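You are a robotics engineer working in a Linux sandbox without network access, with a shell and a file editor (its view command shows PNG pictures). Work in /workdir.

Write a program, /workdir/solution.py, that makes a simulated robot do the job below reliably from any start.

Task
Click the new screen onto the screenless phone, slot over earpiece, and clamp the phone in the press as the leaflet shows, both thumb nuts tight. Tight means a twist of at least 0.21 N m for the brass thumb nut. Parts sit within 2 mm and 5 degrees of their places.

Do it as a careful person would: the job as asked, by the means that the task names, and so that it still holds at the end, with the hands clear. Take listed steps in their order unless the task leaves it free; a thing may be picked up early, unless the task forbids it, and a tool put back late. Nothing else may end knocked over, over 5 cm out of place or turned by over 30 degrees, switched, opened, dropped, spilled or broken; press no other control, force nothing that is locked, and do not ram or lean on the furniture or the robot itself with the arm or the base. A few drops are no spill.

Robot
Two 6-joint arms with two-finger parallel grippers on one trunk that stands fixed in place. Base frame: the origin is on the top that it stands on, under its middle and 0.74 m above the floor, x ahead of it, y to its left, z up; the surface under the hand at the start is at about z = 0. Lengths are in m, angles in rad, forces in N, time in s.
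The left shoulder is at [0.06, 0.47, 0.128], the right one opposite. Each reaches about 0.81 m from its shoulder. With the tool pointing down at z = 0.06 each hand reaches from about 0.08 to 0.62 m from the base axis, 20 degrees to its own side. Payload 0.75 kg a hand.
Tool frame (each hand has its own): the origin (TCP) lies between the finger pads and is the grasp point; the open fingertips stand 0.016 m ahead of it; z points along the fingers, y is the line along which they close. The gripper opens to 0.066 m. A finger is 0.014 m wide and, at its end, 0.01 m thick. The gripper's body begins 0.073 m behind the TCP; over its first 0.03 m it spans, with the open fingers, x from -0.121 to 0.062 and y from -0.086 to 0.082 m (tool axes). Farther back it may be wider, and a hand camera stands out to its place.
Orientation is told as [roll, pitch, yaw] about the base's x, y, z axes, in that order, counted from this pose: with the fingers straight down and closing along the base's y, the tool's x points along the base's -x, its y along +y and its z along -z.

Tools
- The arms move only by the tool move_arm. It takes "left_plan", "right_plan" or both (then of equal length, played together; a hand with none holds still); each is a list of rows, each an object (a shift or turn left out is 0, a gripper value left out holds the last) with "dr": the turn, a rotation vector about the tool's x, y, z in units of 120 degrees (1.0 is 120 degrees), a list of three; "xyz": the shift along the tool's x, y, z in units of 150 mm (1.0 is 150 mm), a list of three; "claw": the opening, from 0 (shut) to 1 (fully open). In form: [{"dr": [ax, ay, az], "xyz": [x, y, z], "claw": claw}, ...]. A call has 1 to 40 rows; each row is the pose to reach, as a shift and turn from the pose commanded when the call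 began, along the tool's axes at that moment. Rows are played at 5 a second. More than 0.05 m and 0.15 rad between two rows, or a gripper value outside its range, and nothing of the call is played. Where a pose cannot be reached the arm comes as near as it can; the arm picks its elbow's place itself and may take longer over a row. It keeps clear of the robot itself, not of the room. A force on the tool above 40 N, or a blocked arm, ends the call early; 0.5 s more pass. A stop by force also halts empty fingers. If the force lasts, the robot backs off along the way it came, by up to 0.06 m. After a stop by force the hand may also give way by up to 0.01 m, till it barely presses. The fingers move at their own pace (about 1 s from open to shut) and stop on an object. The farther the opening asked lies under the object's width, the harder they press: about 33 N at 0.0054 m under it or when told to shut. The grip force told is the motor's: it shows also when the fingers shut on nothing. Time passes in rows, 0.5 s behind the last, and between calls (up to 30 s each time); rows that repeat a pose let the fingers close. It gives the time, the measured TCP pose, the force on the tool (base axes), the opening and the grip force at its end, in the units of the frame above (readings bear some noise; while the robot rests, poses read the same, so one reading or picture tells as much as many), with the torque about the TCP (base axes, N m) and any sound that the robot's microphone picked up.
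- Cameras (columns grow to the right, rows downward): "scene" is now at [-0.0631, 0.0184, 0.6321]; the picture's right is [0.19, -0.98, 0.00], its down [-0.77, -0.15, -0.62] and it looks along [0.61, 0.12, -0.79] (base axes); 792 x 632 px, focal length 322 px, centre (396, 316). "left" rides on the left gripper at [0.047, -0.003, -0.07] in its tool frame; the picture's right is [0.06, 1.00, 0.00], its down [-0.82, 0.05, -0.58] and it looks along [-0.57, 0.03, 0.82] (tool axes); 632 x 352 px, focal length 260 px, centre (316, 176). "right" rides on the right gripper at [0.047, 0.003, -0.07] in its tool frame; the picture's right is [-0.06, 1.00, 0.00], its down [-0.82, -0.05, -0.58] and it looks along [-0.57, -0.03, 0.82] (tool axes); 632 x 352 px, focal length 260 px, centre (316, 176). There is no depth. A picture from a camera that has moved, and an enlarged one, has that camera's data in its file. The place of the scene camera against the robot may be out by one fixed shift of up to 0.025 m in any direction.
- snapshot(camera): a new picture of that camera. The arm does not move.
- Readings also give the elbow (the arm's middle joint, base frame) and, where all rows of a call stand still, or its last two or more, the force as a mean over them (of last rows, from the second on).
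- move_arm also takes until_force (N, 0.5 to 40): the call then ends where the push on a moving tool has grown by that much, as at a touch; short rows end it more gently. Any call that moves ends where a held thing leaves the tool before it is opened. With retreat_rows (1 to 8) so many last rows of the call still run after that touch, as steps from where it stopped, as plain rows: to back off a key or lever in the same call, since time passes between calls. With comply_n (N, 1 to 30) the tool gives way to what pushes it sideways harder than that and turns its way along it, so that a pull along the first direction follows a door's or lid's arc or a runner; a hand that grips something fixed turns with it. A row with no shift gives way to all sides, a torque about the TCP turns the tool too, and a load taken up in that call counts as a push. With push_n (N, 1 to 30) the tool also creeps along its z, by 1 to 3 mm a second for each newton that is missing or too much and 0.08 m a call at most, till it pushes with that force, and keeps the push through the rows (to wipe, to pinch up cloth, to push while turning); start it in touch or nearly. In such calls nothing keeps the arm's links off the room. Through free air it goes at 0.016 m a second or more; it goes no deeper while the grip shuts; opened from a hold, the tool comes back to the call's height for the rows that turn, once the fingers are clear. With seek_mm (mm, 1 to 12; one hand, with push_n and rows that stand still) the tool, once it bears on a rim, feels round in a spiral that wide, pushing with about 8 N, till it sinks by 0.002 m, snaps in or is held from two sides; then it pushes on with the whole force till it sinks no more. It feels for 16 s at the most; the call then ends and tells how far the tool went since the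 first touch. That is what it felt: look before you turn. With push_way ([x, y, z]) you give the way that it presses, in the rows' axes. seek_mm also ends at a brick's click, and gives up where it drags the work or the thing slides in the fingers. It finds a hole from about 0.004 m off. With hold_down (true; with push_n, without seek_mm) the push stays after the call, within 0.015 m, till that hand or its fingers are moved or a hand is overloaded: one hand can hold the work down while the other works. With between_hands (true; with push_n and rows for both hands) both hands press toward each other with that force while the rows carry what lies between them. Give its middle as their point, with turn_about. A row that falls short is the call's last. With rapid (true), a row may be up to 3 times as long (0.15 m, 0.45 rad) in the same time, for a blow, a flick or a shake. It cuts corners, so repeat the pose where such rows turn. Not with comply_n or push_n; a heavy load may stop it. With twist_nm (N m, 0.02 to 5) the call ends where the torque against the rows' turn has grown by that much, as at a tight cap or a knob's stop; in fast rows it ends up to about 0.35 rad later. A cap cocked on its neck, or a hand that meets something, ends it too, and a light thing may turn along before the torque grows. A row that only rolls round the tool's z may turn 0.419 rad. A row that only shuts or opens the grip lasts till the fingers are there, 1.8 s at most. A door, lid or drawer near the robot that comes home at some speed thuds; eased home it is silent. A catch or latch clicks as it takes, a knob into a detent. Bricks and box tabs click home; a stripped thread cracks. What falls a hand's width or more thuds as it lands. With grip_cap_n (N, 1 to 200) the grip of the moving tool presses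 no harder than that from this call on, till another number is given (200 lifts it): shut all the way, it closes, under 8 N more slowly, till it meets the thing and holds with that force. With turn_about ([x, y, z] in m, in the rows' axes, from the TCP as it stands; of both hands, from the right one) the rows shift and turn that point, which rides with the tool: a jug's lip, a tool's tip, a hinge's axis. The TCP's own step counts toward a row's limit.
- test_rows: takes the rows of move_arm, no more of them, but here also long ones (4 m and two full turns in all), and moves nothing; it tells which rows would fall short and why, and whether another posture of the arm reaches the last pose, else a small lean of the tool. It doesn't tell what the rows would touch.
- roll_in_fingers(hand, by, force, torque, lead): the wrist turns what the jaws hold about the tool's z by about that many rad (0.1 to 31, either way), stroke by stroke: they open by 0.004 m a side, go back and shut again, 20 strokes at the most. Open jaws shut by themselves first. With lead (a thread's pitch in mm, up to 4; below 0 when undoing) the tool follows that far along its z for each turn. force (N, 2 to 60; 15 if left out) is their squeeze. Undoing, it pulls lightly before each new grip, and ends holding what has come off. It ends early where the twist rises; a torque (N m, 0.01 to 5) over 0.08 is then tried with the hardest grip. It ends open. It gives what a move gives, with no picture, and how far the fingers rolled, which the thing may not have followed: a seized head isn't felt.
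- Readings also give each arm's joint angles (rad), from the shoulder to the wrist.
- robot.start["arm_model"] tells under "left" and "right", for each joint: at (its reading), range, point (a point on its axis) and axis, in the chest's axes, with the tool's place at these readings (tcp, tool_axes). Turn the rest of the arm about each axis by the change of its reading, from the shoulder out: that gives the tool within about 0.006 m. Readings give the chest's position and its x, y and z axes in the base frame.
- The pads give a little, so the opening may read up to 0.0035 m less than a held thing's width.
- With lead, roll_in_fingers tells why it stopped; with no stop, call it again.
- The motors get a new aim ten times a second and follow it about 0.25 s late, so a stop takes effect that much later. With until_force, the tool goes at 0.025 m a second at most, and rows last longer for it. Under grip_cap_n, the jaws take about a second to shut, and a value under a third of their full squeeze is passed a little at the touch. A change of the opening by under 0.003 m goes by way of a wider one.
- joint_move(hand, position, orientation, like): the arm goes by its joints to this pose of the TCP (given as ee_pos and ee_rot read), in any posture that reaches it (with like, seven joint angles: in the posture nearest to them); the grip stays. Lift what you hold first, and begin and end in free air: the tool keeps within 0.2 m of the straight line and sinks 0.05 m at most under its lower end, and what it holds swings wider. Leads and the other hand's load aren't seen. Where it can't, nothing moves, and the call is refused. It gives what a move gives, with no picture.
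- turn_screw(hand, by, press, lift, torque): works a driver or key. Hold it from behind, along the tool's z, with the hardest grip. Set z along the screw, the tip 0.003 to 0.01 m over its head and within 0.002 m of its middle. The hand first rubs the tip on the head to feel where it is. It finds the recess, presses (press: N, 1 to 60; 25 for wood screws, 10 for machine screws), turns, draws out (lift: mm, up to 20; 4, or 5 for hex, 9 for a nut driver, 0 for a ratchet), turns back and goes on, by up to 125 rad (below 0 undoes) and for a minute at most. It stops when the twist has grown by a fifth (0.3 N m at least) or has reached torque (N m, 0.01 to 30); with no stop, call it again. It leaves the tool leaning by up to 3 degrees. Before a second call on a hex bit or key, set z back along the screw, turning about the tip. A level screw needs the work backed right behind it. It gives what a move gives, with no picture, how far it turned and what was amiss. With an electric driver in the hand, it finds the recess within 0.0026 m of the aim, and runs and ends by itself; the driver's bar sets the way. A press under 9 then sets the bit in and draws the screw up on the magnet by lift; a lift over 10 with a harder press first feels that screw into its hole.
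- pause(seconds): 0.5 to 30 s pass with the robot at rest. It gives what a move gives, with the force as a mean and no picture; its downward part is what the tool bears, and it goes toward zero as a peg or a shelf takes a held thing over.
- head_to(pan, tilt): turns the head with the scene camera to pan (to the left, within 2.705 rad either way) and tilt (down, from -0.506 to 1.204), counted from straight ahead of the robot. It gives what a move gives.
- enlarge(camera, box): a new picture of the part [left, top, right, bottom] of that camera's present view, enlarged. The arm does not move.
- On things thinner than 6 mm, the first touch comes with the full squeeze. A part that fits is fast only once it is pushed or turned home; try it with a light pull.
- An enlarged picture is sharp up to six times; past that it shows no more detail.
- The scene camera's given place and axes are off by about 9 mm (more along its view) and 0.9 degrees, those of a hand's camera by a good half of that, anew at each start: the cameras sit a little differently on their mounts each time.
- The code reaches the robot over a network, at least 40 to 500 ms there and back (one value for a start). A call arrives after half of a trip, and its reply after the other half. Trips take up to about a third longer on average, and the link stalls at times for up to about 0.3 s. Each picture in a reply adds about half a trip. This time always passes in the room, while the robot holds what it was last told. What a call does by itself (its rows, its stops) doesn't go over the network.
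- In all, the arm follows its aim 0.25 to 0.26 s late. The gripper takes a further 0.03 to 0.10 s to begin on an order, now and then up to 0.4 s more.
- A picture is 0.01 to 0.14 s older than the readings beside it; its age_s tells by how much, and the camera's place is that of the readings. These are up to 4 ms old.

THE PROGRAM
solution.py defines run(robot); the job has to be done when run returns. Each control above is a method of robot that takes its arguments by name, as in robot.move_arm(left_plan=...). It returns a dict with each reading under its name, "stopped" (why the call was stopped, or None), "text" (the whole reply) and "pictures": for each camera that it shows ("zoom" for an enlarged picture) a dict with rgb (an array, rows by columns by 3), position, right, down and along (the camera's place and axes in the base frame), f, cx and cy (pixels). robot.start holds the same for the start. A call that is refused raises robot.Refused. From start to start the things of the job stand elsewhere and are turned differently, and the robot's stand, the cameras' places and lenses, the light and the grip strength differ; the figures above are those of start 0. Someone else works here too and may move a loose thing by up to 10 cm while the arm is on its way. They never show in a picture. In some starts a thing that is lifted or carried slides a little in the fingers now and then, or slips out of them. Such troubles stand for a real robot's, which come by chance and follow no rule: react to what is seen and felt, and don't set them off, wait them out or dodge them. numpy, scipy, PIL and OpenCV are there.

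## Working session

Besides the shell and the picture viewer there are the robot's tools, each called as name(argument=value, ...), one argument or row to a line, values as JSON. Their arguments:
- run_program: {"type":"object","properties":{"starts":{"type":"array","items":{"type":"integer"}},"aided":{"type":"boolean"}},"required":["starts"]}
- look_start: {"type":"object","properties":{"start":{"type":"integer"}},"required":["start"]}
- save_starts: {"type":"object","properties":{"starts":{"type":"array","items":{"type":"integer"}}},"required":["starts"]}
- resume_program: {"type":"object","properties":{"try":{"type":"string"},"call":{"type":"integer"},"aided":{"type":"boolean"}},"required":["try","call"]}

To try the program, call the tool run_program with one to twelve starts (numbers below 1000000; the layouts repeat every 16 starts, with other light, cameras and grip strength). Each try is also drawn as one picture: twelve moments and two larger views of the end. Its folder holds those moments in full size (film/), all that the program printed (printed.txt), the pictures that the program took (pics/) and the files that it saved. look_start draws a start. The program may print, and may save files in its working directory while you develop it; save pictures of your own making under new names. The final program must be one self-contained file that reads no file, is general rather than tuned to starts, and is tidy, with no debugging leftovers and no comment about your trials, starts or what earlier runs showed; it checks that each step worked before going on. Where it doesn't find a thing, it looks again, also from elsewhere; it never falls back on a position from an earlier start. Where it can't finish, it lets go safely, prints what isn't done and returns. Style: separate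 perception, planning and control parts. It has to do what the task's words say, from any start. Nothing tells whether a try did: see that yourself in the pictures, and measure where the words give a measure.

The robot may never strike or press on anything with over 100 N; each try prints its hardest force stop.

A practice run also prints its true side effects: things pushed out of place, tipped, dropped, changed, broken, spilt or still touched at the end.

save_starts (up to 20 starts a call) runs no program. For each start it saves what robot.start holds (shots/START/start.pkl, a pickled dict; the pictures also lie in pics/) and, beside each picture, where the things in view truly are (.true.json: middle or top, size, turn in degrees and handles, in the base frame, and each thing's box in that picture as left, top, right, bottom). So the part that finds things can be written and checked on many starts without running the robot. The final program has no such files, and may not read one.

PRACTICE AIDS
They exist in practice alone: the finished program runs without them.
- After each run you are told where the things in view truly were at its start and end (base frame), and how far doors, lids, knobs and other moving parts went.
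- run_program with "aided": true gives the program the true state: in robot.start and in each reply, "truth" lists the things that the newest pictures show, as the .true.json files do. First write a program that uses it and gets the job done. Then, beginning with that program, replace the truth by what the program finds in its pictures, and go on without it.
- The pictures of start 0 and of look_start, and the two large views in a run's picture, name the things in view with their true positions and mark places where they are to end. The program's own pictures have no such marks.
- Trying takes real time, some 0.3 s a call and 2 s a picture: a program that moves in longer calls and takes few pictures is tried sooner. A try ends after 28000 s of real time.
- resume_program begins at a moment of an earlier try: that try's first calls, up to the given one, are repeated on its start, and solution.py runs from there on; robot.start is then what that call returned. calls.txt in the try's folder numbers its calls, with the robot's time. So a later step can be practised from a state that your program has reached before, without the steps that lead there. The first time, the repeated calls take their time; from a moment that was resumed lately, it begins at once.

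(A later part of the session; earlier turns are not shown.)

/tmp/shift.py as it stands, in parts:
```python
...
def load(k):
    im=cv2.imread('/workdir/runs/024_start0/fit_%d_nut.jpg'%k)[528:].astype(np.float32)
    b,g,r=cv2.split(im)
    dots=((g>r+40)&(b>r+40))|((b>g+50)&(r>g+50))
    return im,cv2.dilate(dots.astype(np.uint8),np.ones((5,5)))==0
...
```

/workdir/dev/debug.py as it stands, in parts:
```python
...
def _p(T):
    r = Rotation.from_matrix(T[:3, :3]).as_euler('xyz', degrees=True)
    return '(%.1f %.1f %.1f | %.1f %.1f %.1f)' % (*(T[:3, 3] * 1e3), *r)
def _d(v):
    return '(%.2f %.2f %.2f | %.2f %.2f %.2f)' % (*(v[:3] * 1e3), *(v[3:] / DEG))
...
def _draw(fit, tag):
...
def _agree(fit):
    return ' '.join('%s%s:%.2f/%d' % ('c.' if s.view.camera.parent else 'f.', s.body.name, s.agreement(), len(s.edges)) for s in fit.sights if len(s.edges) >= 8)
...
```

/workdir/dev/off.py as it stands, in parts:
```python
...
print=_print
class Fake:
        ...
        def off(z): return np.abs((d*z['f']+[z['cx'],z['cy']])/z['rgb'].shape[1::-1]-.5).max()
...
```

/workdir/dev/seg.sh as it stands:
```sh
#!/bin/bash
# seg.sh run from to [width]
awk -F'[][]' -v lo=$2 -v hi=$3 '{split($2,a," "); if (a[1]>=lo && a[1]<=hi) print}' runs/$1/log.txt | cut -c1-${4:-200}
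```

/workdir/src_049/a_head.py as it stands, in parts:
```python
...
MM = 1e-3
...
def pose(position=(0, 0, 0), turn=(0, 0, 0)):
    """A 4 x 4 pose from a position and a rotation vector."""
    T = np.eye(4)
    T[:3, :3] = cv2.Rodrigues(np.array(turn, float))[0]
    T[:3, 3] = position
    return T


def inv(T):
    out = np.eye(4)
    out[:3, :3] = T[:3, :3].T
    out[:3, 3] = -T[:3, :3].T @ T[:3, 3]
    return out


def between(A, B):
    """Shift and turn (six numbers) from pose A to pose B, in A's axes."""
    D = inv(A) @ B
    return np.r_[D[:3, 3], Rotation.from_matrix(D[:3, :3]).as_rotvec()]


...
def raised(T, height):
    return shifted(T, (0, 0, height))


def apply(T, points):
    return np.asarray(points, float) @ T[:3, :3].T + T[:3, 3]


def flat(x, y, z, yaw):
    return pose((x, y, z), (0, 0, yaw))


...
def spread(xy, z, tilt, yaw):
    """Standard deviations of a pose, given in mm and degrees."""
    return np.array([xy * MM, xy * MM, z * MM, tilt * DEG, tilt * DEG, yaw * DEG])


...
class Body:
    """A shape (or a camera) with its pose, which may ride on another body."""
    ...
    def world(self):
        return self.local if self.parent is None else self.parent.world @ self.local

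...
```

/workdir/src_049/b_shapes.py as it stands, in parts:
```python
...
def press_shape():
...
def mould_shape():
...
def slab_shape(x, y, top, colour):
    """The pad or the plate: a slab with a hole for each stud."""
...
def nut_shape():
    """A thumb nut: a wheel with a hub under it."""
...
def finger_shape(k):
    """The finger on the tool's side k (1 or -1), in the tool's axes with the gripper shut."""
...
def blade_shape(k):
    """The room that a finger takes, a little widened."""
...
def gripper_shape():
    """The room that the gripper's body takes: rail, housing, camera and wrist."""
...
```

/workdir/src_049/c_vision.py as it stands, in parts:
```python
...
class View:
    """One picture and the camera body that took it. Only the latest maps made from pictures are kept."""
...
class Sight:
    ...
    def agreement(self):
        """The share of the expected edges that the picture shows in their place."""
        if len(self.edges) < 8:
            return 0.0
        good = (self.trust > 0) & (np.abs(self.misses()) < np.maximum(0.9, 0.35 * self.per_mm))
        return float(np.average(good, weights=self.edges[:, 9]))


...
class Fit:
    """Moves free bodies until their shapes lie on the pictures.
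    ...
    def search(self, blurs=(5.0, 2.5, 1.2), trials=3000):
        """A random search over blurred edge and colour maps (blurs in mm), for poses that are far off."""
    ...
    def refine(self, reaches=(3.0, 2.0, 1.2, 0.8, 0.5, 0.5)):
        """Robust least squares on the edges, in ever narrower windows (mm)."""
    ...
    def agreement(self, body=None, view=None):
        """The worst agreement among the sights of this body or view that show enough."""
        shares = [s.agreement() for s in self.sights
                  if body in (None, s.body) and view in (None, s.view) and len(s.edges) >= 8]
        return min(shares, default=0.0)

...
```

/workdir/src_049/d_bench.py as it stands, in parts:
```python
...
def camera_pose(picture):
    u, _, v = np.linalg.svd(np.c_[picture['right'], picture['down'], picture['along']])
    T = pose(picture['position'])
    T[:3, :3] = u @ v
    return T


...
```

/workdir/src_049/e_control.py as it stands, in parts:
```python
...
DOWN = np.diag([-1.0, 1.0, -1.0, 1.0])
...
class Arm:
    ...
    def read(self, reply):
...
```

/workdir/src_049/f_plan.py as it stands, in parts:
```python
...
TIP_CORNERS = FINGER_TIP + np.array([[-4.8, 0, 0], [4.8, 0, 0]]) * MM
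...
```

View /tmp/m407.png

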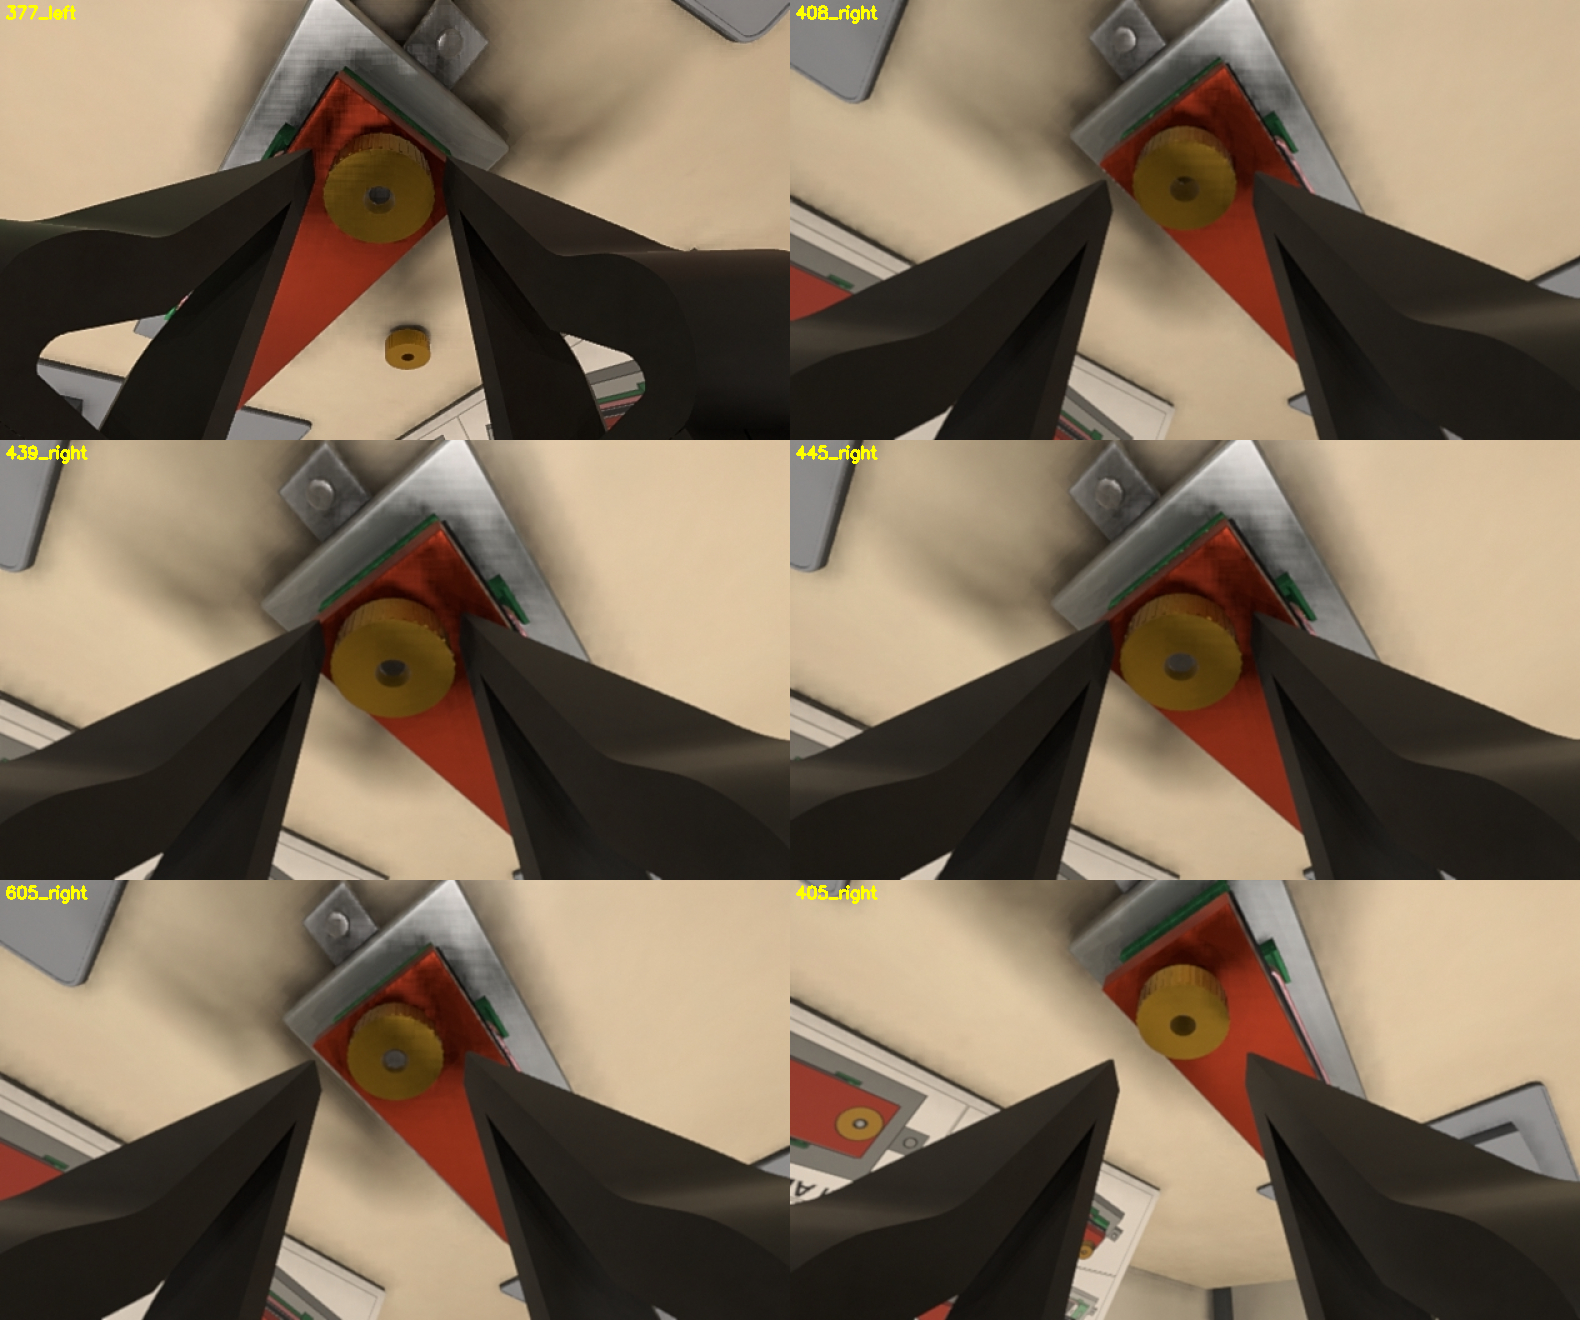

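View /tmp/m407b.png

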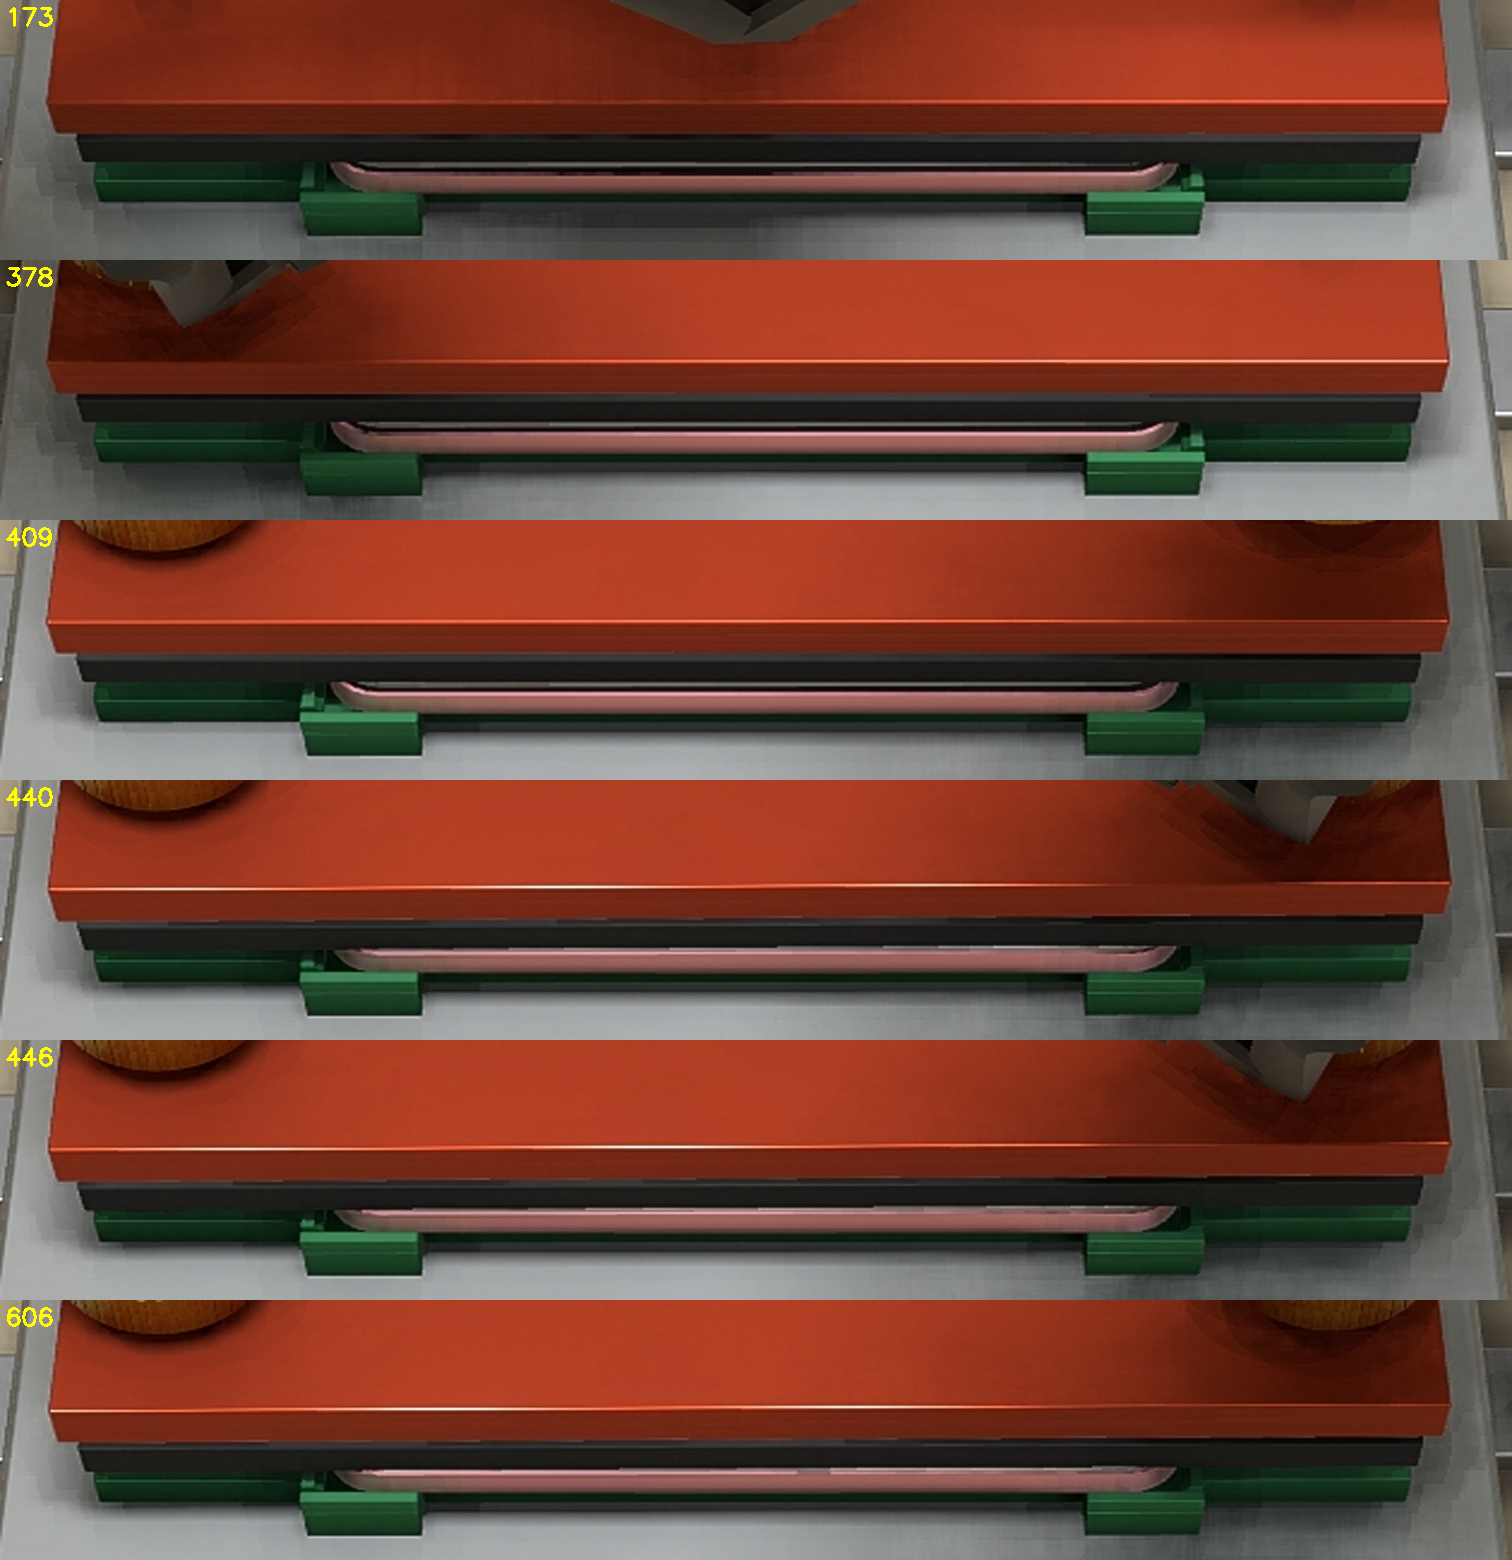

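```bash
cd /workdir; cat runs/049_start407/pics/439_right.json; echo; cat > /tmp/tipfit.py <<'EOF'
exec(open('/workdir/dev/off.py').read())
def tip(path,px,py,gap,k,nz):
    pic=load('/workdir/runs/'+path); side='right' if 'right' in path else 'left'; s=1 if side=='right' else -1
    M=camera_pose({'position':[0.047,0.003*s,-0.07],'right':[-0.06*s,1,0],'down':[-0.82,-0.05*s,-0.58],'along':[-0.57,-0.03*s,0.82]})
    hand=Body('hand',gripper_shape(),camera_pose(pic)@inv(M)); cam=Body('cam',local=M,parent=hand); v=View(pic,cam)
    blades=[Body('b',blade_shape(j),pose((0,j*gap*MM/2,0)),hand) for j in (-1,1)]
    f=Fit([(v,Body('f',finger_shape(j),b.local,hand)) for j,b in zip((-1,1),blades)],{cam:spread(4.5,6,0.5,0.5)},[]).search((4,2,1)).refine()
    a=f.agreement()
    F=flat(px,py,0,-np.pi/2); press=Body('press',press_shape(),F); mould=Body('m',mould_shape(),raised(F,14*MM)); plate=Body('plate',slab_shape(99.85,27.05,10,'red'),raised(F,37.3*MM)); pad=Body('pad',slab_shape(96.9,28,8,'dark'),raised(F,29.5*MM))
    nut=Body('nut',nut_shape(),flat(px,py+k*0.084,nz*MM,0)); bl=[press,mould,pad,plate,nut]+blades
    Fit([(v,b) for b in (press,mould,plate,nut)],{hand:spread(10,10,3,3)},bl).search((10,5,2.5,1.2)).refine()
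    g=Fit([(v,b) for b in (press,mould,plate,nut)],{hand:spread(2,2,1,1),plate:spread(1,1,1,.5),nut:spread(.2,3,.3,.01)},bl).refine()
    _draw(g,'t'+os.path.basename(path))
    print(path,'fing %.2f'%a,'mount',_d(between(M,cam.local)),_agree(g)); print('    tips z',[np.round(apply(b.world,TIP_CORNERS)[:,2]*1e3,1) for b in blades],'hand',_p(hand.world@DOWN),'nut',_p(nut.world),'plate',_p(inv(F)@plate.world))
r='049_start407/pics/'
tip(r+'377_left',.32,.01,37.9,1,48); tip(r+'439_right',.32,.01,37.9,-1,49); tip(r+'445_right',.32,.01,37.9,-1,48);tip(r+'408_right',.32,.01,39.9,-1,55);tip(r+'605_right',.32,.01,39.9,-1,47.5)
EOF
python3 /tmp/tipfit.py
```

```text
{"position": [0.2913, -0.1079, 0.1343], "right": [-0.8358, 0.5409, -0.0941], "down": [0.3974, 0.7143, 0.576], "along": [0.3788, 0.4441, -0.812], "f": 260.0, "cx": 316.0, "cy": 176.0, "age_s": 0.042}
049_start407/pics/377_left fing 0.99 mount (4.93 0.59 1.59 | -0.07 0.07 0.06) c.press:0.73/48 c.m:0.83/25 c.plate:1.00/48 c.nut:0.96/78
    tips z [array([56.3, 56.3]), array([56.4, 56.4])] hand (319.1 94.5 72.1 | 0.1 0.0 -55.3) nut (320.0 94.0 49.9 | 0.1 0.1 0.0) plate (0.5 0.2 38.3 | 0.4 0.9 0.1)
049_start407/pics/439_right fing 0.98 mount (1.53 -7.14 6.34 | -0.35 -0.59 -0.27) c.press:0.77/53 c.m:0.88/32 c.plate:1.00/43 c.nut:0.93/79
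    tips z [array([50.6, 50.5]), array([50.2, 50.2])] hand (320.7 -74.1 66.2 | -0.6 -0.1 54.7) nut (320.0 -74.0 48.4 | -0.0 0.0 -0.0) plate (0.6 -0.3 36.7 | -0.6 -0.0 -0.1)
049_start407/pics/445_right fing 0.95 mount (1.32 -7.38 8.27 | -0.31 -0.48 -0.29) c.press:0.76/53 c.m:0.84/32 c.plate:1.00/46 c.nut:0.96/79
    tips z [array([54.1, 54.1]), array([53.8, 53.8])] hand (319.8 -74.2 69.8 | -0.5 -0.1 54.3) nut (320.0 -74.0 47.8 | -0.0 0.0 -0.0) plate (0.4 -0.1 37.0 | -0.7 0.0 -0.2)
049_start407/pics/408_right fing 0.98 mount (1.45 -7.06 5.96 | -0.31 -0.56 -0.33) c.press:0.81/79 c.m:0.77/28 c.plate:0.99/58 c.nut:0.90/79
    tips z [array([77.1, 77.1]), array([76.9, 76.8])] hand (321.4 -73.0 92.8 | -0.4 -0.2 56.1) nut (320.0 -74.0 55.3 | -0.1 0.0 -0.0) plate (0.1 0.1 37.3 | 0.1 -0.3 -0.2)
049_start407/pics/605_right fing 0.98 mount (1.32 -7.27 7.70 | -0.26 -0.48 -0.32) c.press:0.78/68 c.m:0.85/27 c.plate:0.98/59 c.nut:0.91/79
    tips z [array([80.6, 80.7]), array([80. , 80.1])] hand (320.0 -74.5 96.1 | -0.9 0.4 55.4) nut (320.0 -73.9 49.4 | -0.1 -0.0 0.0) plate (0.1 0.4 38.0 | 0.4 0.1 -0.6)
```

```bash
cd /workdir; dev/seg.sh 040_start108 243 300 210 | sed -E 's/lag \[[^]]*\]//'; for r in runs/04[67]_start*; do echo -n "$r: "; grep -E 'roll_to/spin|centre_on/spin' $r/log.txt | sed -E 's/.*at \([^ ]+ [^ ]+ ([^ ]+) .*F \[[^,]+, [^,]+, ([^]]+)\].*/\1 \2/' | sort -n | head -2 | tr '\n' ';'; grep -E '^\[[^]]*\] nut nut' $r/log.txt | sed -E 's/.*hand moved \([^ ]+ [^ ]+ ([^ ]+) .*/\1/' | tr '\n' ' '; echo; done
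```

```text
[243  708s] stack nut True {} hand moved (0.18 0.14 -0.57 | -0.15 0.30 -0.00) err (-1.08 2.70 1.10 | -0.72 -1.34 1.82)
[243  708s]        c.press:0.87/82 c.mould:1.00/17 c.plate:0.93/64 c.nut:0.94/79 f.press:0.93/118 f.mould:0.96/67 f.phone:0.59/22 f.screen:0.96/24 f.pad:0.98/56 f.plate:0.98/90 f.nut:0.95/81 f.nut:0.49/29
[243  708s]        part moved (0.42 -0.39 0.54 | 0.27 -0.04 -0.00) in press (-84.5 0.1 55.0 | -0.2 0.1 -29.7) in hand (-1.7 -1.4 -51.6 | -0.9 -0.1 0.2)
[244  711s]     r travel/go_to 6 rows; at (271.1 -74.2 94.1 | -0.0 -0.0 61.9)  F [-0.4, -2.2, -1.2] Tz 0.03 gap 40.0
[246  715s] nut nut True {} hand moved (-0.73 -0.07 -0.25 | -0.02 0.45 0.03) err (-1.90 2.55 0.88 | -0.70 -0.92 1.89)
[246  715s]        c.press:0.87/81 c.mould:1.00/17 c.plate:0.91/64 c.nut:0.92/78 f.press:0.92/117 f.mould:0.96/67 f.phone:0.64/22 f.screen:0.96/24 f.pad:0.98/56 f.plate:0.96/88 f.nut:0.95/81
[246  715s]        nut in press (-83.9 0.0 54.6 | -0.0 0.1 -0.0) moved (-0.01 -0.01 0.15 | 0.00 -0.00 -0.00)
[247  718s]     r go/go_to 6 rows; at (271.0 -73.6 70.0 | 0.0 0.1 61.9)  F [-0.8, -0.1, -0.1] Tz -0.03 gap 40.0
[248  720s]     r roll_to/spin/run_down 7 rows; at (271.3 -72.8 70.6 | -0.0 -0.2 -171.1)  F [0.0, -0.1, 0.2] Tz 0.01 gap 37.9
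[249  721s]     r grip/take_hold/spin 1 rows; at (271.4 -72.6 70.6 | -0.2 -0.2 -170.7)  F [0.3, 1.0, 1.4] Tz -0.01 gap 28.8
[250  725s]     r roll_to/spin/run_down 12 rows; at (271.1 -72.0 70.1 | -0.1 0.1 -68.0)  F [1.1, 2.6, -0.2] Tz 0.04 gap 28.8
[251  728s]     r roll_to/spin/run_down 13 rows; at (270.9 -72.2 70.4 | -0.2 -0.3 -170.7)  F [-0.9, 1.0, 0.0] Tz 0.02 gap 37.9
[252  730s]     r grip/take_hold/spin 1 rows; at (271.2 -72.4 70.4 | -0.2 -0.3 -170.6)  F [-1.2, -1.5, -0.5] Tz 0.04 gap 28.7
[253  733s]     r roll_to/spin/run_down 12 rows; at (271.2 -72.4 69.9 | -0.2 0.1 -68.2)  F [1.5, 1.0, 0.1] Tz 0.06 gap 28.6
[254  737s]     r roll_to/spin/run_down 13 rows; at (271.1 -72.3 70.2 | -0.1 -0.3 -171.3)  F [-0.3, -0.1, -0.5] Tz -0.01 gap 37.5
[255  738s]     r grip/take_hold/spin 1 rows; at (271.8 -72.4 70.3 | -0.1 -0.1 -170.6)  F [0.8, -0.2, -1.2] Tz 0.03 gap 28.9
[256  741s]     r roll_to/spin/run_down 12 rows; at (270.8 -72.1 69.3 | -0.1 0.2 -68.3)  F [1.9, 1.0, -0.2] Tz 0.01 gap 28.8
[257  745s]     r roll_to/spin/run_down 13 rows; at (271.2 -72.3 70.2 | -0.1 -0.3 -171.2)  F [-2.0, -2.1, -1.5] Tz -0.01 gap 37.6
[258  746s]     r grip/take_hold/spin 1 rows; at (271.6 -72.4 70.6 | -0.2 -0.3 -170.6)  F [-0.1, 0.7, 2.2] Tz 0.0 gap 29.0
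[259  750s]     r roll_to/spin/run_down 12 rows; at (271.1 -72.0 70.0 | -0.2 0.1 -68.5)  F [0.1, -0.4, -0.7] Tz -0.03 gap 28.9
[260  753s]     r roll_to/spin/run_down 13 rows; at (270.5 -72.3 70.2 | -0.1 -0.3 -171.0)  F [-1.3, -1.1, -1.3] Tz 0.01 gap 37.7
[261  754s]     r grip/take_hold/spin 1 rows; at (271.4 -72.5 70.3 | -0.1 -0.3 -170.8)  F [-2.1, -2.5, 0.4] Tz 0.01 gap 28.5
[262  758s]     r roll_to/spin/run_down 12 rows; at (270.8 -72.3 69.9 | -0.2 0.1 -68.4)  F [0.9, 1.0, 0.5] Tz 0.0 gap 28.5
[263  761s]     r roll_to/spin/run_down 13 rows; at (271.2 -71.8 70.0 | -0.2 -0.1 -171.0)  F [0.2, -0.7, -1.6] Tz 0.01 gap 38.4
[264  763s]     r nudge/settle 3 rows; at (272.2 -71.7 70.6 | -0.1 -0.0 -170.8)  F [1.1, 1.3, 1.1] Tz 0.01 gap 38.4
[265  764s]     r nudge/settle 3 rows; at (272.0 -72.2 70.7 | 0.0 -0.0 -170.8)  F [-0.5, 0.0, -0.5] Tz 0.03 gap 38.4
[266  765s]     r grip/take_hold/spin 1 rows; at (271.6 -72.6 70.9 | 0.1 -0.1 -170.8)  F [0.2, 0.0, 0.0] Tz 0.01 gap 28.9
[267  770s]     r roll_to/spin/run_down 12 rows; at (270.8 -71.8 70.5 | -0.2 -0.0 -68.3)  F [0.3, -0.9, -0.6] Tz 0.01 gap 28.9
[268  773s]     r roll_to/spin/run_down 13 rows; at (271.3 -71.7 71.5 | 0.0 -0.2 -170.8)  F [0.5, 0.2, -0.6] Tz -0.03 gap 38.0
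[269  774s]     r nudge/settle 3 rows; at (271.9 -73.3 70.6 | 0.6 -0.3 -170.7)  F [0.2, 0.2, 0.2] Tz 0.02 gap 38.0
[270  776s]     r grip/take_hold/spin 1 rows; at (271.6 -72.6 70.8 | 0.4 -0.3 -170.7)  F [0.0, 0.4, 0.1] Tz -0.02 gap 28.0
[271  780s]     r roll_to/spin/run_down 12 rows; at (270.8 -72.2 70.0 | -0.4 -0.2 -68.1)  F [0.7, 2.3, 0.1] Tz 0.0 gap 28.0
[272  782s]     r roll_to/spin/run_down 13 rows; at (271.0 -72.7 70.4 | 0.5 -0.3 -171.0)  F [-1.2, -2.1, -0.3] Tz 0.0 gap 38.5
[273  783s]     r grip/take_hold/spin 1 rows; at (271.3 -72.5 70.7 | 0.4 -0.3 -170.5)  F [0.3, -1.0, 0.2] Tz 0.01 gap 29.0
[274  788s]     r roll_to/spin/run_down 12 rows; at (271.0 -72.3 70.2 | -0.4 -0.4 -68.0)  F [-0.7, -0.9, 0.6] Tz 0.04 gap 29.0
[275  791s]     r roll_to/spin/run_down 7 rows; at (271.4 -72.9 70.5 | -0.3 0.5 59.9)  F [-0.7, -1.6, -0.8] Tz -0.04 gap 38.2
[277  794s] nut nut True {} hand moved (-0.25 -0.50 -0.12 | 0.04 0.23 0.05) err (-2.05 2.08 0.79 | -0.66 -0.69 1.99)
[277  794s]        c.press:0.78/54 c.mould:1.00/26 c.plate:0.96/53 c.nut:0.97/78 f.press:0.96/118 f.mould:0.95/67 f.phone:0.64/22 f.screen:0.96/24 f.pad:0.99/56 f.plate:0.92/83 f.nut:0.94/81
[277  794s]        nut in press (-83.9 0.0 48.3 | -0.0 0.1 -0.0) moved (-0.00 -0.00 0.94 | 0.00 0.00 0.00)
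[277  794s] === saved state 8 at call 277
[277  794s] === step 8 tighten the nuts
[278  796s]     r roll_to/turn_on 1 rows; at (272.2 -72.4 70.8 | -0.2 0.4 71.4)  F [-0.1, -1.5, 0.4] Tz -0.03 gap 38.2
[279  797s]     r grip/take_hold/turn_on 1 rows; at (272.0 -72.3 70.7 | -0.1 0.4 71.8)  F [-1.7, -0.9, 0.8] Tz -0.05 gap 29.0
[280  799s]     r roll_to/turn_on 1 rows; at (272.2 -72.5 70.8 | -0.3 0.6 56.9)  F [1.3, 1.0, 1.3] Tz 0.03 gap 29.0
[280  799s]       twist 0.04 wound 0.059 lag 0.011 Tz 0.03
[281  801s]     r roll_to/turn_on 1 rows; at (272.3 -72.5 70.7 | -0.2 0.6 49.3)  F [1.0, 1.1, -0.7] Tz 0.04 gap 29.0
[281  801s]       twist 0.03 wound 0.191 lag 0.009 Tz 0.04
[282  803s]     r grip/turn_on 1 rows; at (272.1 -72.9 70.8 | -0.2 0.7 48.9)  F [-1.9, -1.8, -0.3] Tz 0.02 gap 37.7
[282  803s] TURN 1 (0.4, False) 0.03 z 47.83
[283  807s]     r travel/park 21 rows; at (299.8 -469.9 220.2 | 0.1 0.1 0.2)  F [-0.1, 0.5, -0.6] Tz -0.03 gap 37.7
[285  812s]     l travel/go_to 21 rows; at (270.6 94.6 93.7 | 0.0 0.1 -60.6)  F [0.4, 0.6, -1.5] Tz -0.02 gap 40.0
[286  814s]     l go/go_to 6 rows; at (270.6 95.4 69.1 | -0.0 0.1 -60.5)  F [-0.4, 1.4, -0.5] Tz -0.03 gap 40.0
[287  816s]     l nudge/settle 3 rows; at (269.8 94.9 69.4 | -0.2 0.0 -60.5)  F [-1.2, 1.3, -0.1] Tz -0.04 gap 40.0
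[288  817s]     l roll_to/turn_on 1 rows; at (270.2 94.9 69.0 | 0.1 -0.2 -41.5)  F [-0.3, 1.8, -0.3] Tz -0.06 gap 40.0
[289  818s]     l grip/take_hold/turn_on 1 rows; at (271.0 94.0 69.1 | 0.0 -0.5 -40.9)  F [-1.6, 1.5, -0.6] Tz 0.0 gap 29.1
[290  820s]     l roll_to/turn_on 1 rows; at (270.8 93.6 69.6 | -0.4 -0.3 -55.9)  F [1.2, -1.7, 0.4] Tz 0.03 gap 29.1
[290  820s]       twist 0.03 wound -0.141 lag 0.011 Tz 0.03
[291  822s]     l roll_to/turn_on 1 rows; at (270.5 93.4 69.5 | -0.3 -0.4 -71.0)  F [0.4, -1.8, -0.5] Tz 0.11 gap 29.1
[291  822s]       twist 0.11 wound 0.120 lag 0.020 Tz 0.11
[292  824s]     l roll_to/turn_on 1 rows; at (270.3 93.7 68.6 | 0.0 -0.3 -86.3)  F [-1.3, -0.8, 0.2] Tz 0.1 gap 29.0
[292  824s]       twist 0.07 wound 0.388 lag 0.012 Tz 0.10
[293  826s]     l grip/turn_on 1 rows; at (271.1 94.1 68.5 | 0.2 -0.2 -86.8)  F [0.9, -0.6, 0.2] Tz -0.03 gap 37.8
[293  826s] TURN 0 (0.8, False) 0.07 z 47.83
[294  831s]     l travel/park 21 rows; at (299.2 469.6 220.1 | -0.1 -0.0 0.2)  F [0.3, -0.1, -1.1] Tz -0.02 gap 37.8
[296  837s]     r travel/go_to 21 rows; at (271.3 -72.9 94.3 | -0.2 -0.1 62.2)  F [0.5, 2.3, 0.2] Tz 0.01 gap 39.7
[297  839s]     r go/go_to 6 rows; at (270.9 -73.4 69.6 | 0.2 -0.0 61.8)  F [1.4, 2.6, -0.8] Tz 0.0 gap 39.7
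[298  840s]     r roll_to/turn_on 1 rows; at (271.5 -73.8 70.0 | 0.1 -0.1 82.9)  F [-2.5, -1.3, -1.0] Tz 0.01 gap 39.7
[299  842s]     r grip/take_hold/turn_on 1 rows; at (271.4 -73.7 70.0 | 0.1 -0.2 83.0)  F [0.2, 0.3, -0.1] Tz 0.03 gap 29.0
[300  845s]     r roll_to/turn_on 1 rows; at (271.6 -73.8 70.1 | 0.1 -0.0 68.5)  F [-1.7, -1.0, -0.2] Tz 0.04 gap 29.0
[300  845s]       twist 0.06 wound -0.147 lag 0.017 Tz 0.04
runs/046_start230: 67.2 -3.8;67.3 0.0;0.20 0.47 -0.46 -0.49 
runs/046_start231: 67.5 0.3;67.6 -0.2;-0.93 0.21 0.40 0.16 
runs/046_start232: 67.8 -2.6;68.0 -0.8;-0.36 0.29 -0.60 -0.07 
runs/046_start233: 67.4 -0.4;67.5 -0.7;-0.16 0.16 -0.07 0.46 
runs/046_start234: 68.3 -2.4;68.4 -0.5;1.20 0.19 -0.56 0.02 
runs/046_start235: 67.1 -2.9;67.1 0.5;-0.19 0.10 -0.12 1.62 
runs/046_start236: 67.6 -0.2;67.9 -1.2;-0.58 0.45 -0.38 0.23 
runs/046_start237: 67.7 -0.1;67.9 0.4;-0.30 -0.10 0.18 -0.35 
runs/046_start239: 67.7 0.2;68.0 -0.1;-0.26 -0.03 -0.89 -0.06 
runs/046_start243: 67.6 -0.1;67.9 -0.4;0.20 -0.21 0.65 -0.29 
runs/047_start304: 69.1 -0.7;69.1 -0.8;1.16 0.08 0.34 1.24 
runs/047_start305: 
runs/047_start306: 69.3 0.6;69.4 -0.8;0.06 -0.23 -0.36 -0.10 
runs/047_start307: 67.8 0.0;67.9 0.3;0.16 0.16 -0.19 0.22 
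runs/047_start308: 68.7 -1.7;68.7 0.1;-0.03 0.01 -0.52 0.31 
runs/047_start309: 67.4 -0.2;67.8 -0.5;-0.04 0.13 0.76 -0.23 
runs/047_start310: 68.1 -0.5;68.2 0.4;-0.13 1.34 0.83 0.51 
runs/047_start314: 67.3 -0.8;67.9 0.2;0.02 -0.15 0.54 -0.16 
runs/047_start316: 67.1 -1.0;67.1 0.4;0.24 0.15 -0.88 1.23 
runs/047_start318: 67.0 -0.3;67.4 0.1;0.58 0.34 0.73 0.53 
```

save_starts(
  starts=[407],
)

```text
shots/407: start.pkl, pics/000_scene.true.json, pics/000_right.true.json, pics/000_left.true.json
```

```bash
cd /workdir; for r in runs/04[4-7]_start*; do grep -E 'nut in press' $r/log.txt | sed -E 's/.*nut in press \([^ ]+ [^ ]+ ([^ ]+) .*/\1/' ; done | sort -n | tr '\n' ' '; echo; for r in runs/04[4-7]_start*; do grep -E 'mount' $r/log.txt | sed -E 's/.*\] //' | tr '\n' ' '; echo $r; done
```

```text
47.0 47.7 47.9 47.9 48.0 48.0 48.0 48.0 48.1 48.1 48.1 48.1 48.1 48.2 48.2 48.2 48.2 48.2 48.2 48.2 48.3 48.3 48.3 48.3 48.3 48.4 48.4 48.4 48.4 48.4 48.4 48.4 48.4 48.4 48.4 48.4 48.5 48.5 48.5 48.5 48.5 48.5 48.5 48.5 48.5 48.6 48.6 48.6 48.6 48.6 48.6 48.6 48.6 48.7 48.7 48.7 48.7 48.7 48.9 48.9 48.9 48.9 48.9 49.0 49.0 49.1 49.1 49.1 49.1 49.1 49.2 49.3 49.3 49.4 54.4 54.4 54.8 54.9 55.0 55.0 55.0 55.0 55.0 55.0 55.0 55.0 55.0 55.1 55.1 55.1 55.1 55.1 55.1 55.2 55.2 55.2 55.2 55.2 55.2 55.3 55.3 55.3 55.3 55.3 55.3 55.3 55.4 55.4 55.4 55.4 55.4 55.4 55.4 55.4 55.4 55.4 55.4 55.5 55.5 55.5 55.5 55.5 55.5 55.5 55.5 55.6 55.6 55.6 55.6 55.6 55.6 55.6 55.6 55.6 55.6 55.7 55.7 55.7 55.9 56.1 56.2 56.2 56.2 56.3 
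left mount (-5.72 0.82 -1.99 | 0.18 -0.17 0.48) right mount (-2.98 0.53 -0.52 | -0.34 -0.05 -0.02) runs/044_start105
left mount (4.77 -1.44 5.51 | -0.28 -0.06 -0.13) right mount (-2.31 0.92 4.18 | 0.05 -0.69 0.28) runs/044_start106
left mount (-1.21 -6.48 -8.21 | -0.13 0.05 0.29) right mount (0.70 2.91 2.41 | 0.16 -0.20 0.30) runs/044_start107
left mount (4.47 -3.22 11.90 | 0.30 0.30 -0.16) right mount (-0.47 -1.00 -0.03 | 0.21 0.13 -0.42) runs/044_start109
left mount (1.52 1.09 -1.39 | 0.51 -0.06 -0.49) right mount (-4.40 -1.28 0.90 | 0.36 0.41 -0.16) runs/044_start110
left mount (-1.31 -0.00 -8.63 | -0.35 -0.09 -0.34) right mount (4.55 0.45 -4.67 | -0.11 -0.49 0.34) runs/044_start111
left mount (-2.66 1.08 5.77 | -0.31 0.15 0.01) right mount (-2.44 -4.11 2.17 | -0.41 -0.32 0.18) runs/044_start118
left mount (-1.24 3.35 -2.59 | 0.54 0.03 -0.48) right mount (-0.48 -0.02 -4.94 | -0.37 -0.27 -0.08) runs/044_start119
left mount (-0.03 1.26 7.42 | 0.01 0.75 0.63) right mount (5.93 -0.91 -9.82 | 0.95 -0.13 0.37) runs/045_start208
left mount (-1.80 -0.92 0.70 | 0.13 0.42 0.11) right mount (0.80 1.85 5.05 | -0.26 -0.09 -0.11) runs/045_start209
left mount (0.66 -0.95 3.60 | -0.33 0.48 0.32) right mount (-0.88 -1.03 7.60 | 0.19 -0.03 -0.13) runs/045_start210
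left mount (2.69 -1.49 9.14 | -0.36 0.26 0.02) right mount (6.21 -0.13 4.47 | -0.01 -0.04 0.60) runs/045_start211
left mount (6.89 -2.87 3.44 | 0.13 -0.11 0.46) right mount (-4.45 1.10 4.01 | 0.18 0.04 -0.40) runs/045_start212
left mount (-1.42 -2.61 1.50 | -0.05 0.35 -0.32) right mount (1.95 -0.68 -5.17 | 0.19 -0.22 0.28) runs/045_start213
left mount (-1.52 -3.00 7.40 | 0.09 0.21 -0.08) right mount (0.08 -7.15 1.64 | 0.32 0.15 0.47) runs/045_start216
left mount (-1.78 0.22 -9.37 | -0.49 0.11 0.41) right mount (6.22 -1.29 -0.82 | 0.50 -0.48 -0.63) runs/045_start220
left mount (-1.03 -2.00 4.49 | -0.04 0.31 -0.23) right mount (-1.09 -4.46 -9.70 | -0.03 0.11 0.23) runs/045_start222
left mount (7.14 0.66 -6.19 | 0.30 0.13 -0.07) right mount (-3.50 0.53 6.96 | 0.04 -0.37 -0.00) runs/045_start223
left mount (-3.93 0.43 -5.75 | 0.45 0.27 -0.33) right mount (0.82 2.24 -7.40 | 0.06 0.05 -0.23) runs/045_start227
left mount (0.41 4.56 1.99 | -0.17 0.24 0.00) right mount (0.66 2.93 -3.25 | -0.25 -0.12 0.01) runs/045_start228
left mount (-3.56 2.42 16.60 | 0.25 0.35 0.47) right mount (-1.71 7.84 3.54 | -0.56 -0.38 0.42) runs/046_start230
left mount (-3.17 -1.87 10.73 | 0.31 -0.31 0.19) right mount (-7.58 -4.69 6.51 | -0.33 -0.46 0.08) runs/046_start231
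left mount (5.35 3.13 1.99 | -0.27 0.04 0.29) right mount (0.42 -0.50 -1.99 | 0.19 -0.03 -0.06) runs/046_start232
left mount (-1.31 -3.39 9.45 | -0.09 0.13 -0.30) right mount (-1.86 -0.30 8.20 | 0.12 0.13 0.50) runs/046_start233
left mount (-0.67 0.00 -1.85 | -0.40 -0.02 -0.33) right mount (-5.32 -2.32 5.10 | -0.05 -0.35 -0.23) runs/046_start234
left mount (1.12 3.91 -6.33 | -0.12 -0.23 0.50) right mount (5.63 -4.05 7.45 | 0.16 -0.14 -0.40) runs/046_start235
left mount (-4.55 0.84 -9.74 | -0.10 0.13 -0.14) right mount (0.49 1.55 -0.75 | 0.44 -0.30 0.41) runs/046_start236
left mount (1.52 -3.97 -1.90 | 0.44 0.05 -0.33) right mount (-2.33 -3.23 -14.61 | 0.12 -0.18 0.69) runs/046_start237
left mount (0.37 -0.62 5.85 | -0.59 -0.06 0.06) right mount (3.89 -1.42 3.88 | 0.25 0.03 0.23) runs/046_start239
left mount (2.48 0.51 -5.11 | 0.32 -0.26 -0.35) right mount (-3.18 -5.09 -10.11 | -0.04 -0.22 -0.18) runs/046_start243
left mount (-5.26 3.14 0.15 | 0.24 -0.49 0.40) right mount (0.56 1.32 -16.32 | 0.26 -0.37 0.68) runs/047_start304
left mount (-0.50 4.43 -4.73 | 0.06 -0.26 -0.21) right mount (3.37 5.08 1.92 | -0.44 -0.70 -0.31) runs/047_start305
left mount (2.80 -1.02 3.70 | -0.31 0.21 -0.20) right mount (-4.22 -1.78 -10.06 | 0.11 -0.41 0.26) runs/047_start306
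left mount (2.48 -2.45 6.60 | 0.03 0.31 0.03) right mount (-0.32 3.37 10.56 | -0.16 -0.22 0.30) runs/047_start307
left mount (-0.33 -1.78 0.76 | 0.32 0.06 -0.13) right mount (-1.98 -4.52 2.18 | -0.22 -0.41 0.04) runs/047_start308
left mount (-3.19 3.45 -1.36 | 0.17 -0.12 -0.10) right mount (-1.48 -2.63 3.55 | -0.04 -0.36 0.62) runs/047_start309
left mount (-2.96 -6.15 11.92 | -0.18 0.13 -0.11) right mount (-0.44 1.63 5.85 | 0.01 -0.62 -0.11) runs/047_start310
left mount (4.43 -2.08 -1.39 | 0.28 -0.02 0.20) right mount (-2.01 -2.40 7.11 | -0.28 -0.45 0.16) runs/047_start314
left mount (1.74 -0.51 5.84 | -0.32 -0.30 -0.18) right mount (-2.04 -6.80 -14.74 | -0.14 -0.57 0.13) runs/047_start316
left mount (1.54 -0.96 -0.43 | -0.29 -0.08 0.12) right mount (-0.65 0.09 -1.68 | 0.12 0.10 0.43) runs/047_start318
```

```bash
cd /workdir; ls; cmp solution.py solution_049_final.py.bak && echo same; wc -l src/*.py; cat build.sh
```

```text
build.sh
dev
pics
runs
shots
solution.py
solution_049_final.py.bak
src
src_029
src_031
src_035
src_036
src_038
src_040
src_044
src_045
src_046
src_047
src_049
start0
same
   230 src/a_head.py
   172 src/b_shapes.py
   388 src/c_vision.py
   363 src/d_bench.py
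   354 src/e_control.py
   265 src/f_plan.py
   630 src/g_job.py
  2402 total
#!/bin/bash
# build.sh final | build.sh dev [RESUME tuple] [LAST] [experiment file]
cd /workdir
cat src/*.py > solution.py
if [ "$1" != final ]; then
  cat dev/debug.py >> solution.py
  echo "RESUME = ${2:-None}" >> solution.py; echo "LAST = ${3:-99}" >> solution.py
  [ -n "$4" ] && cat "$4" >> solution.py
fi
python3 -c "compile(open('/workdir/solution.py').read(),'s','exec')" && wc -l solution.py
```

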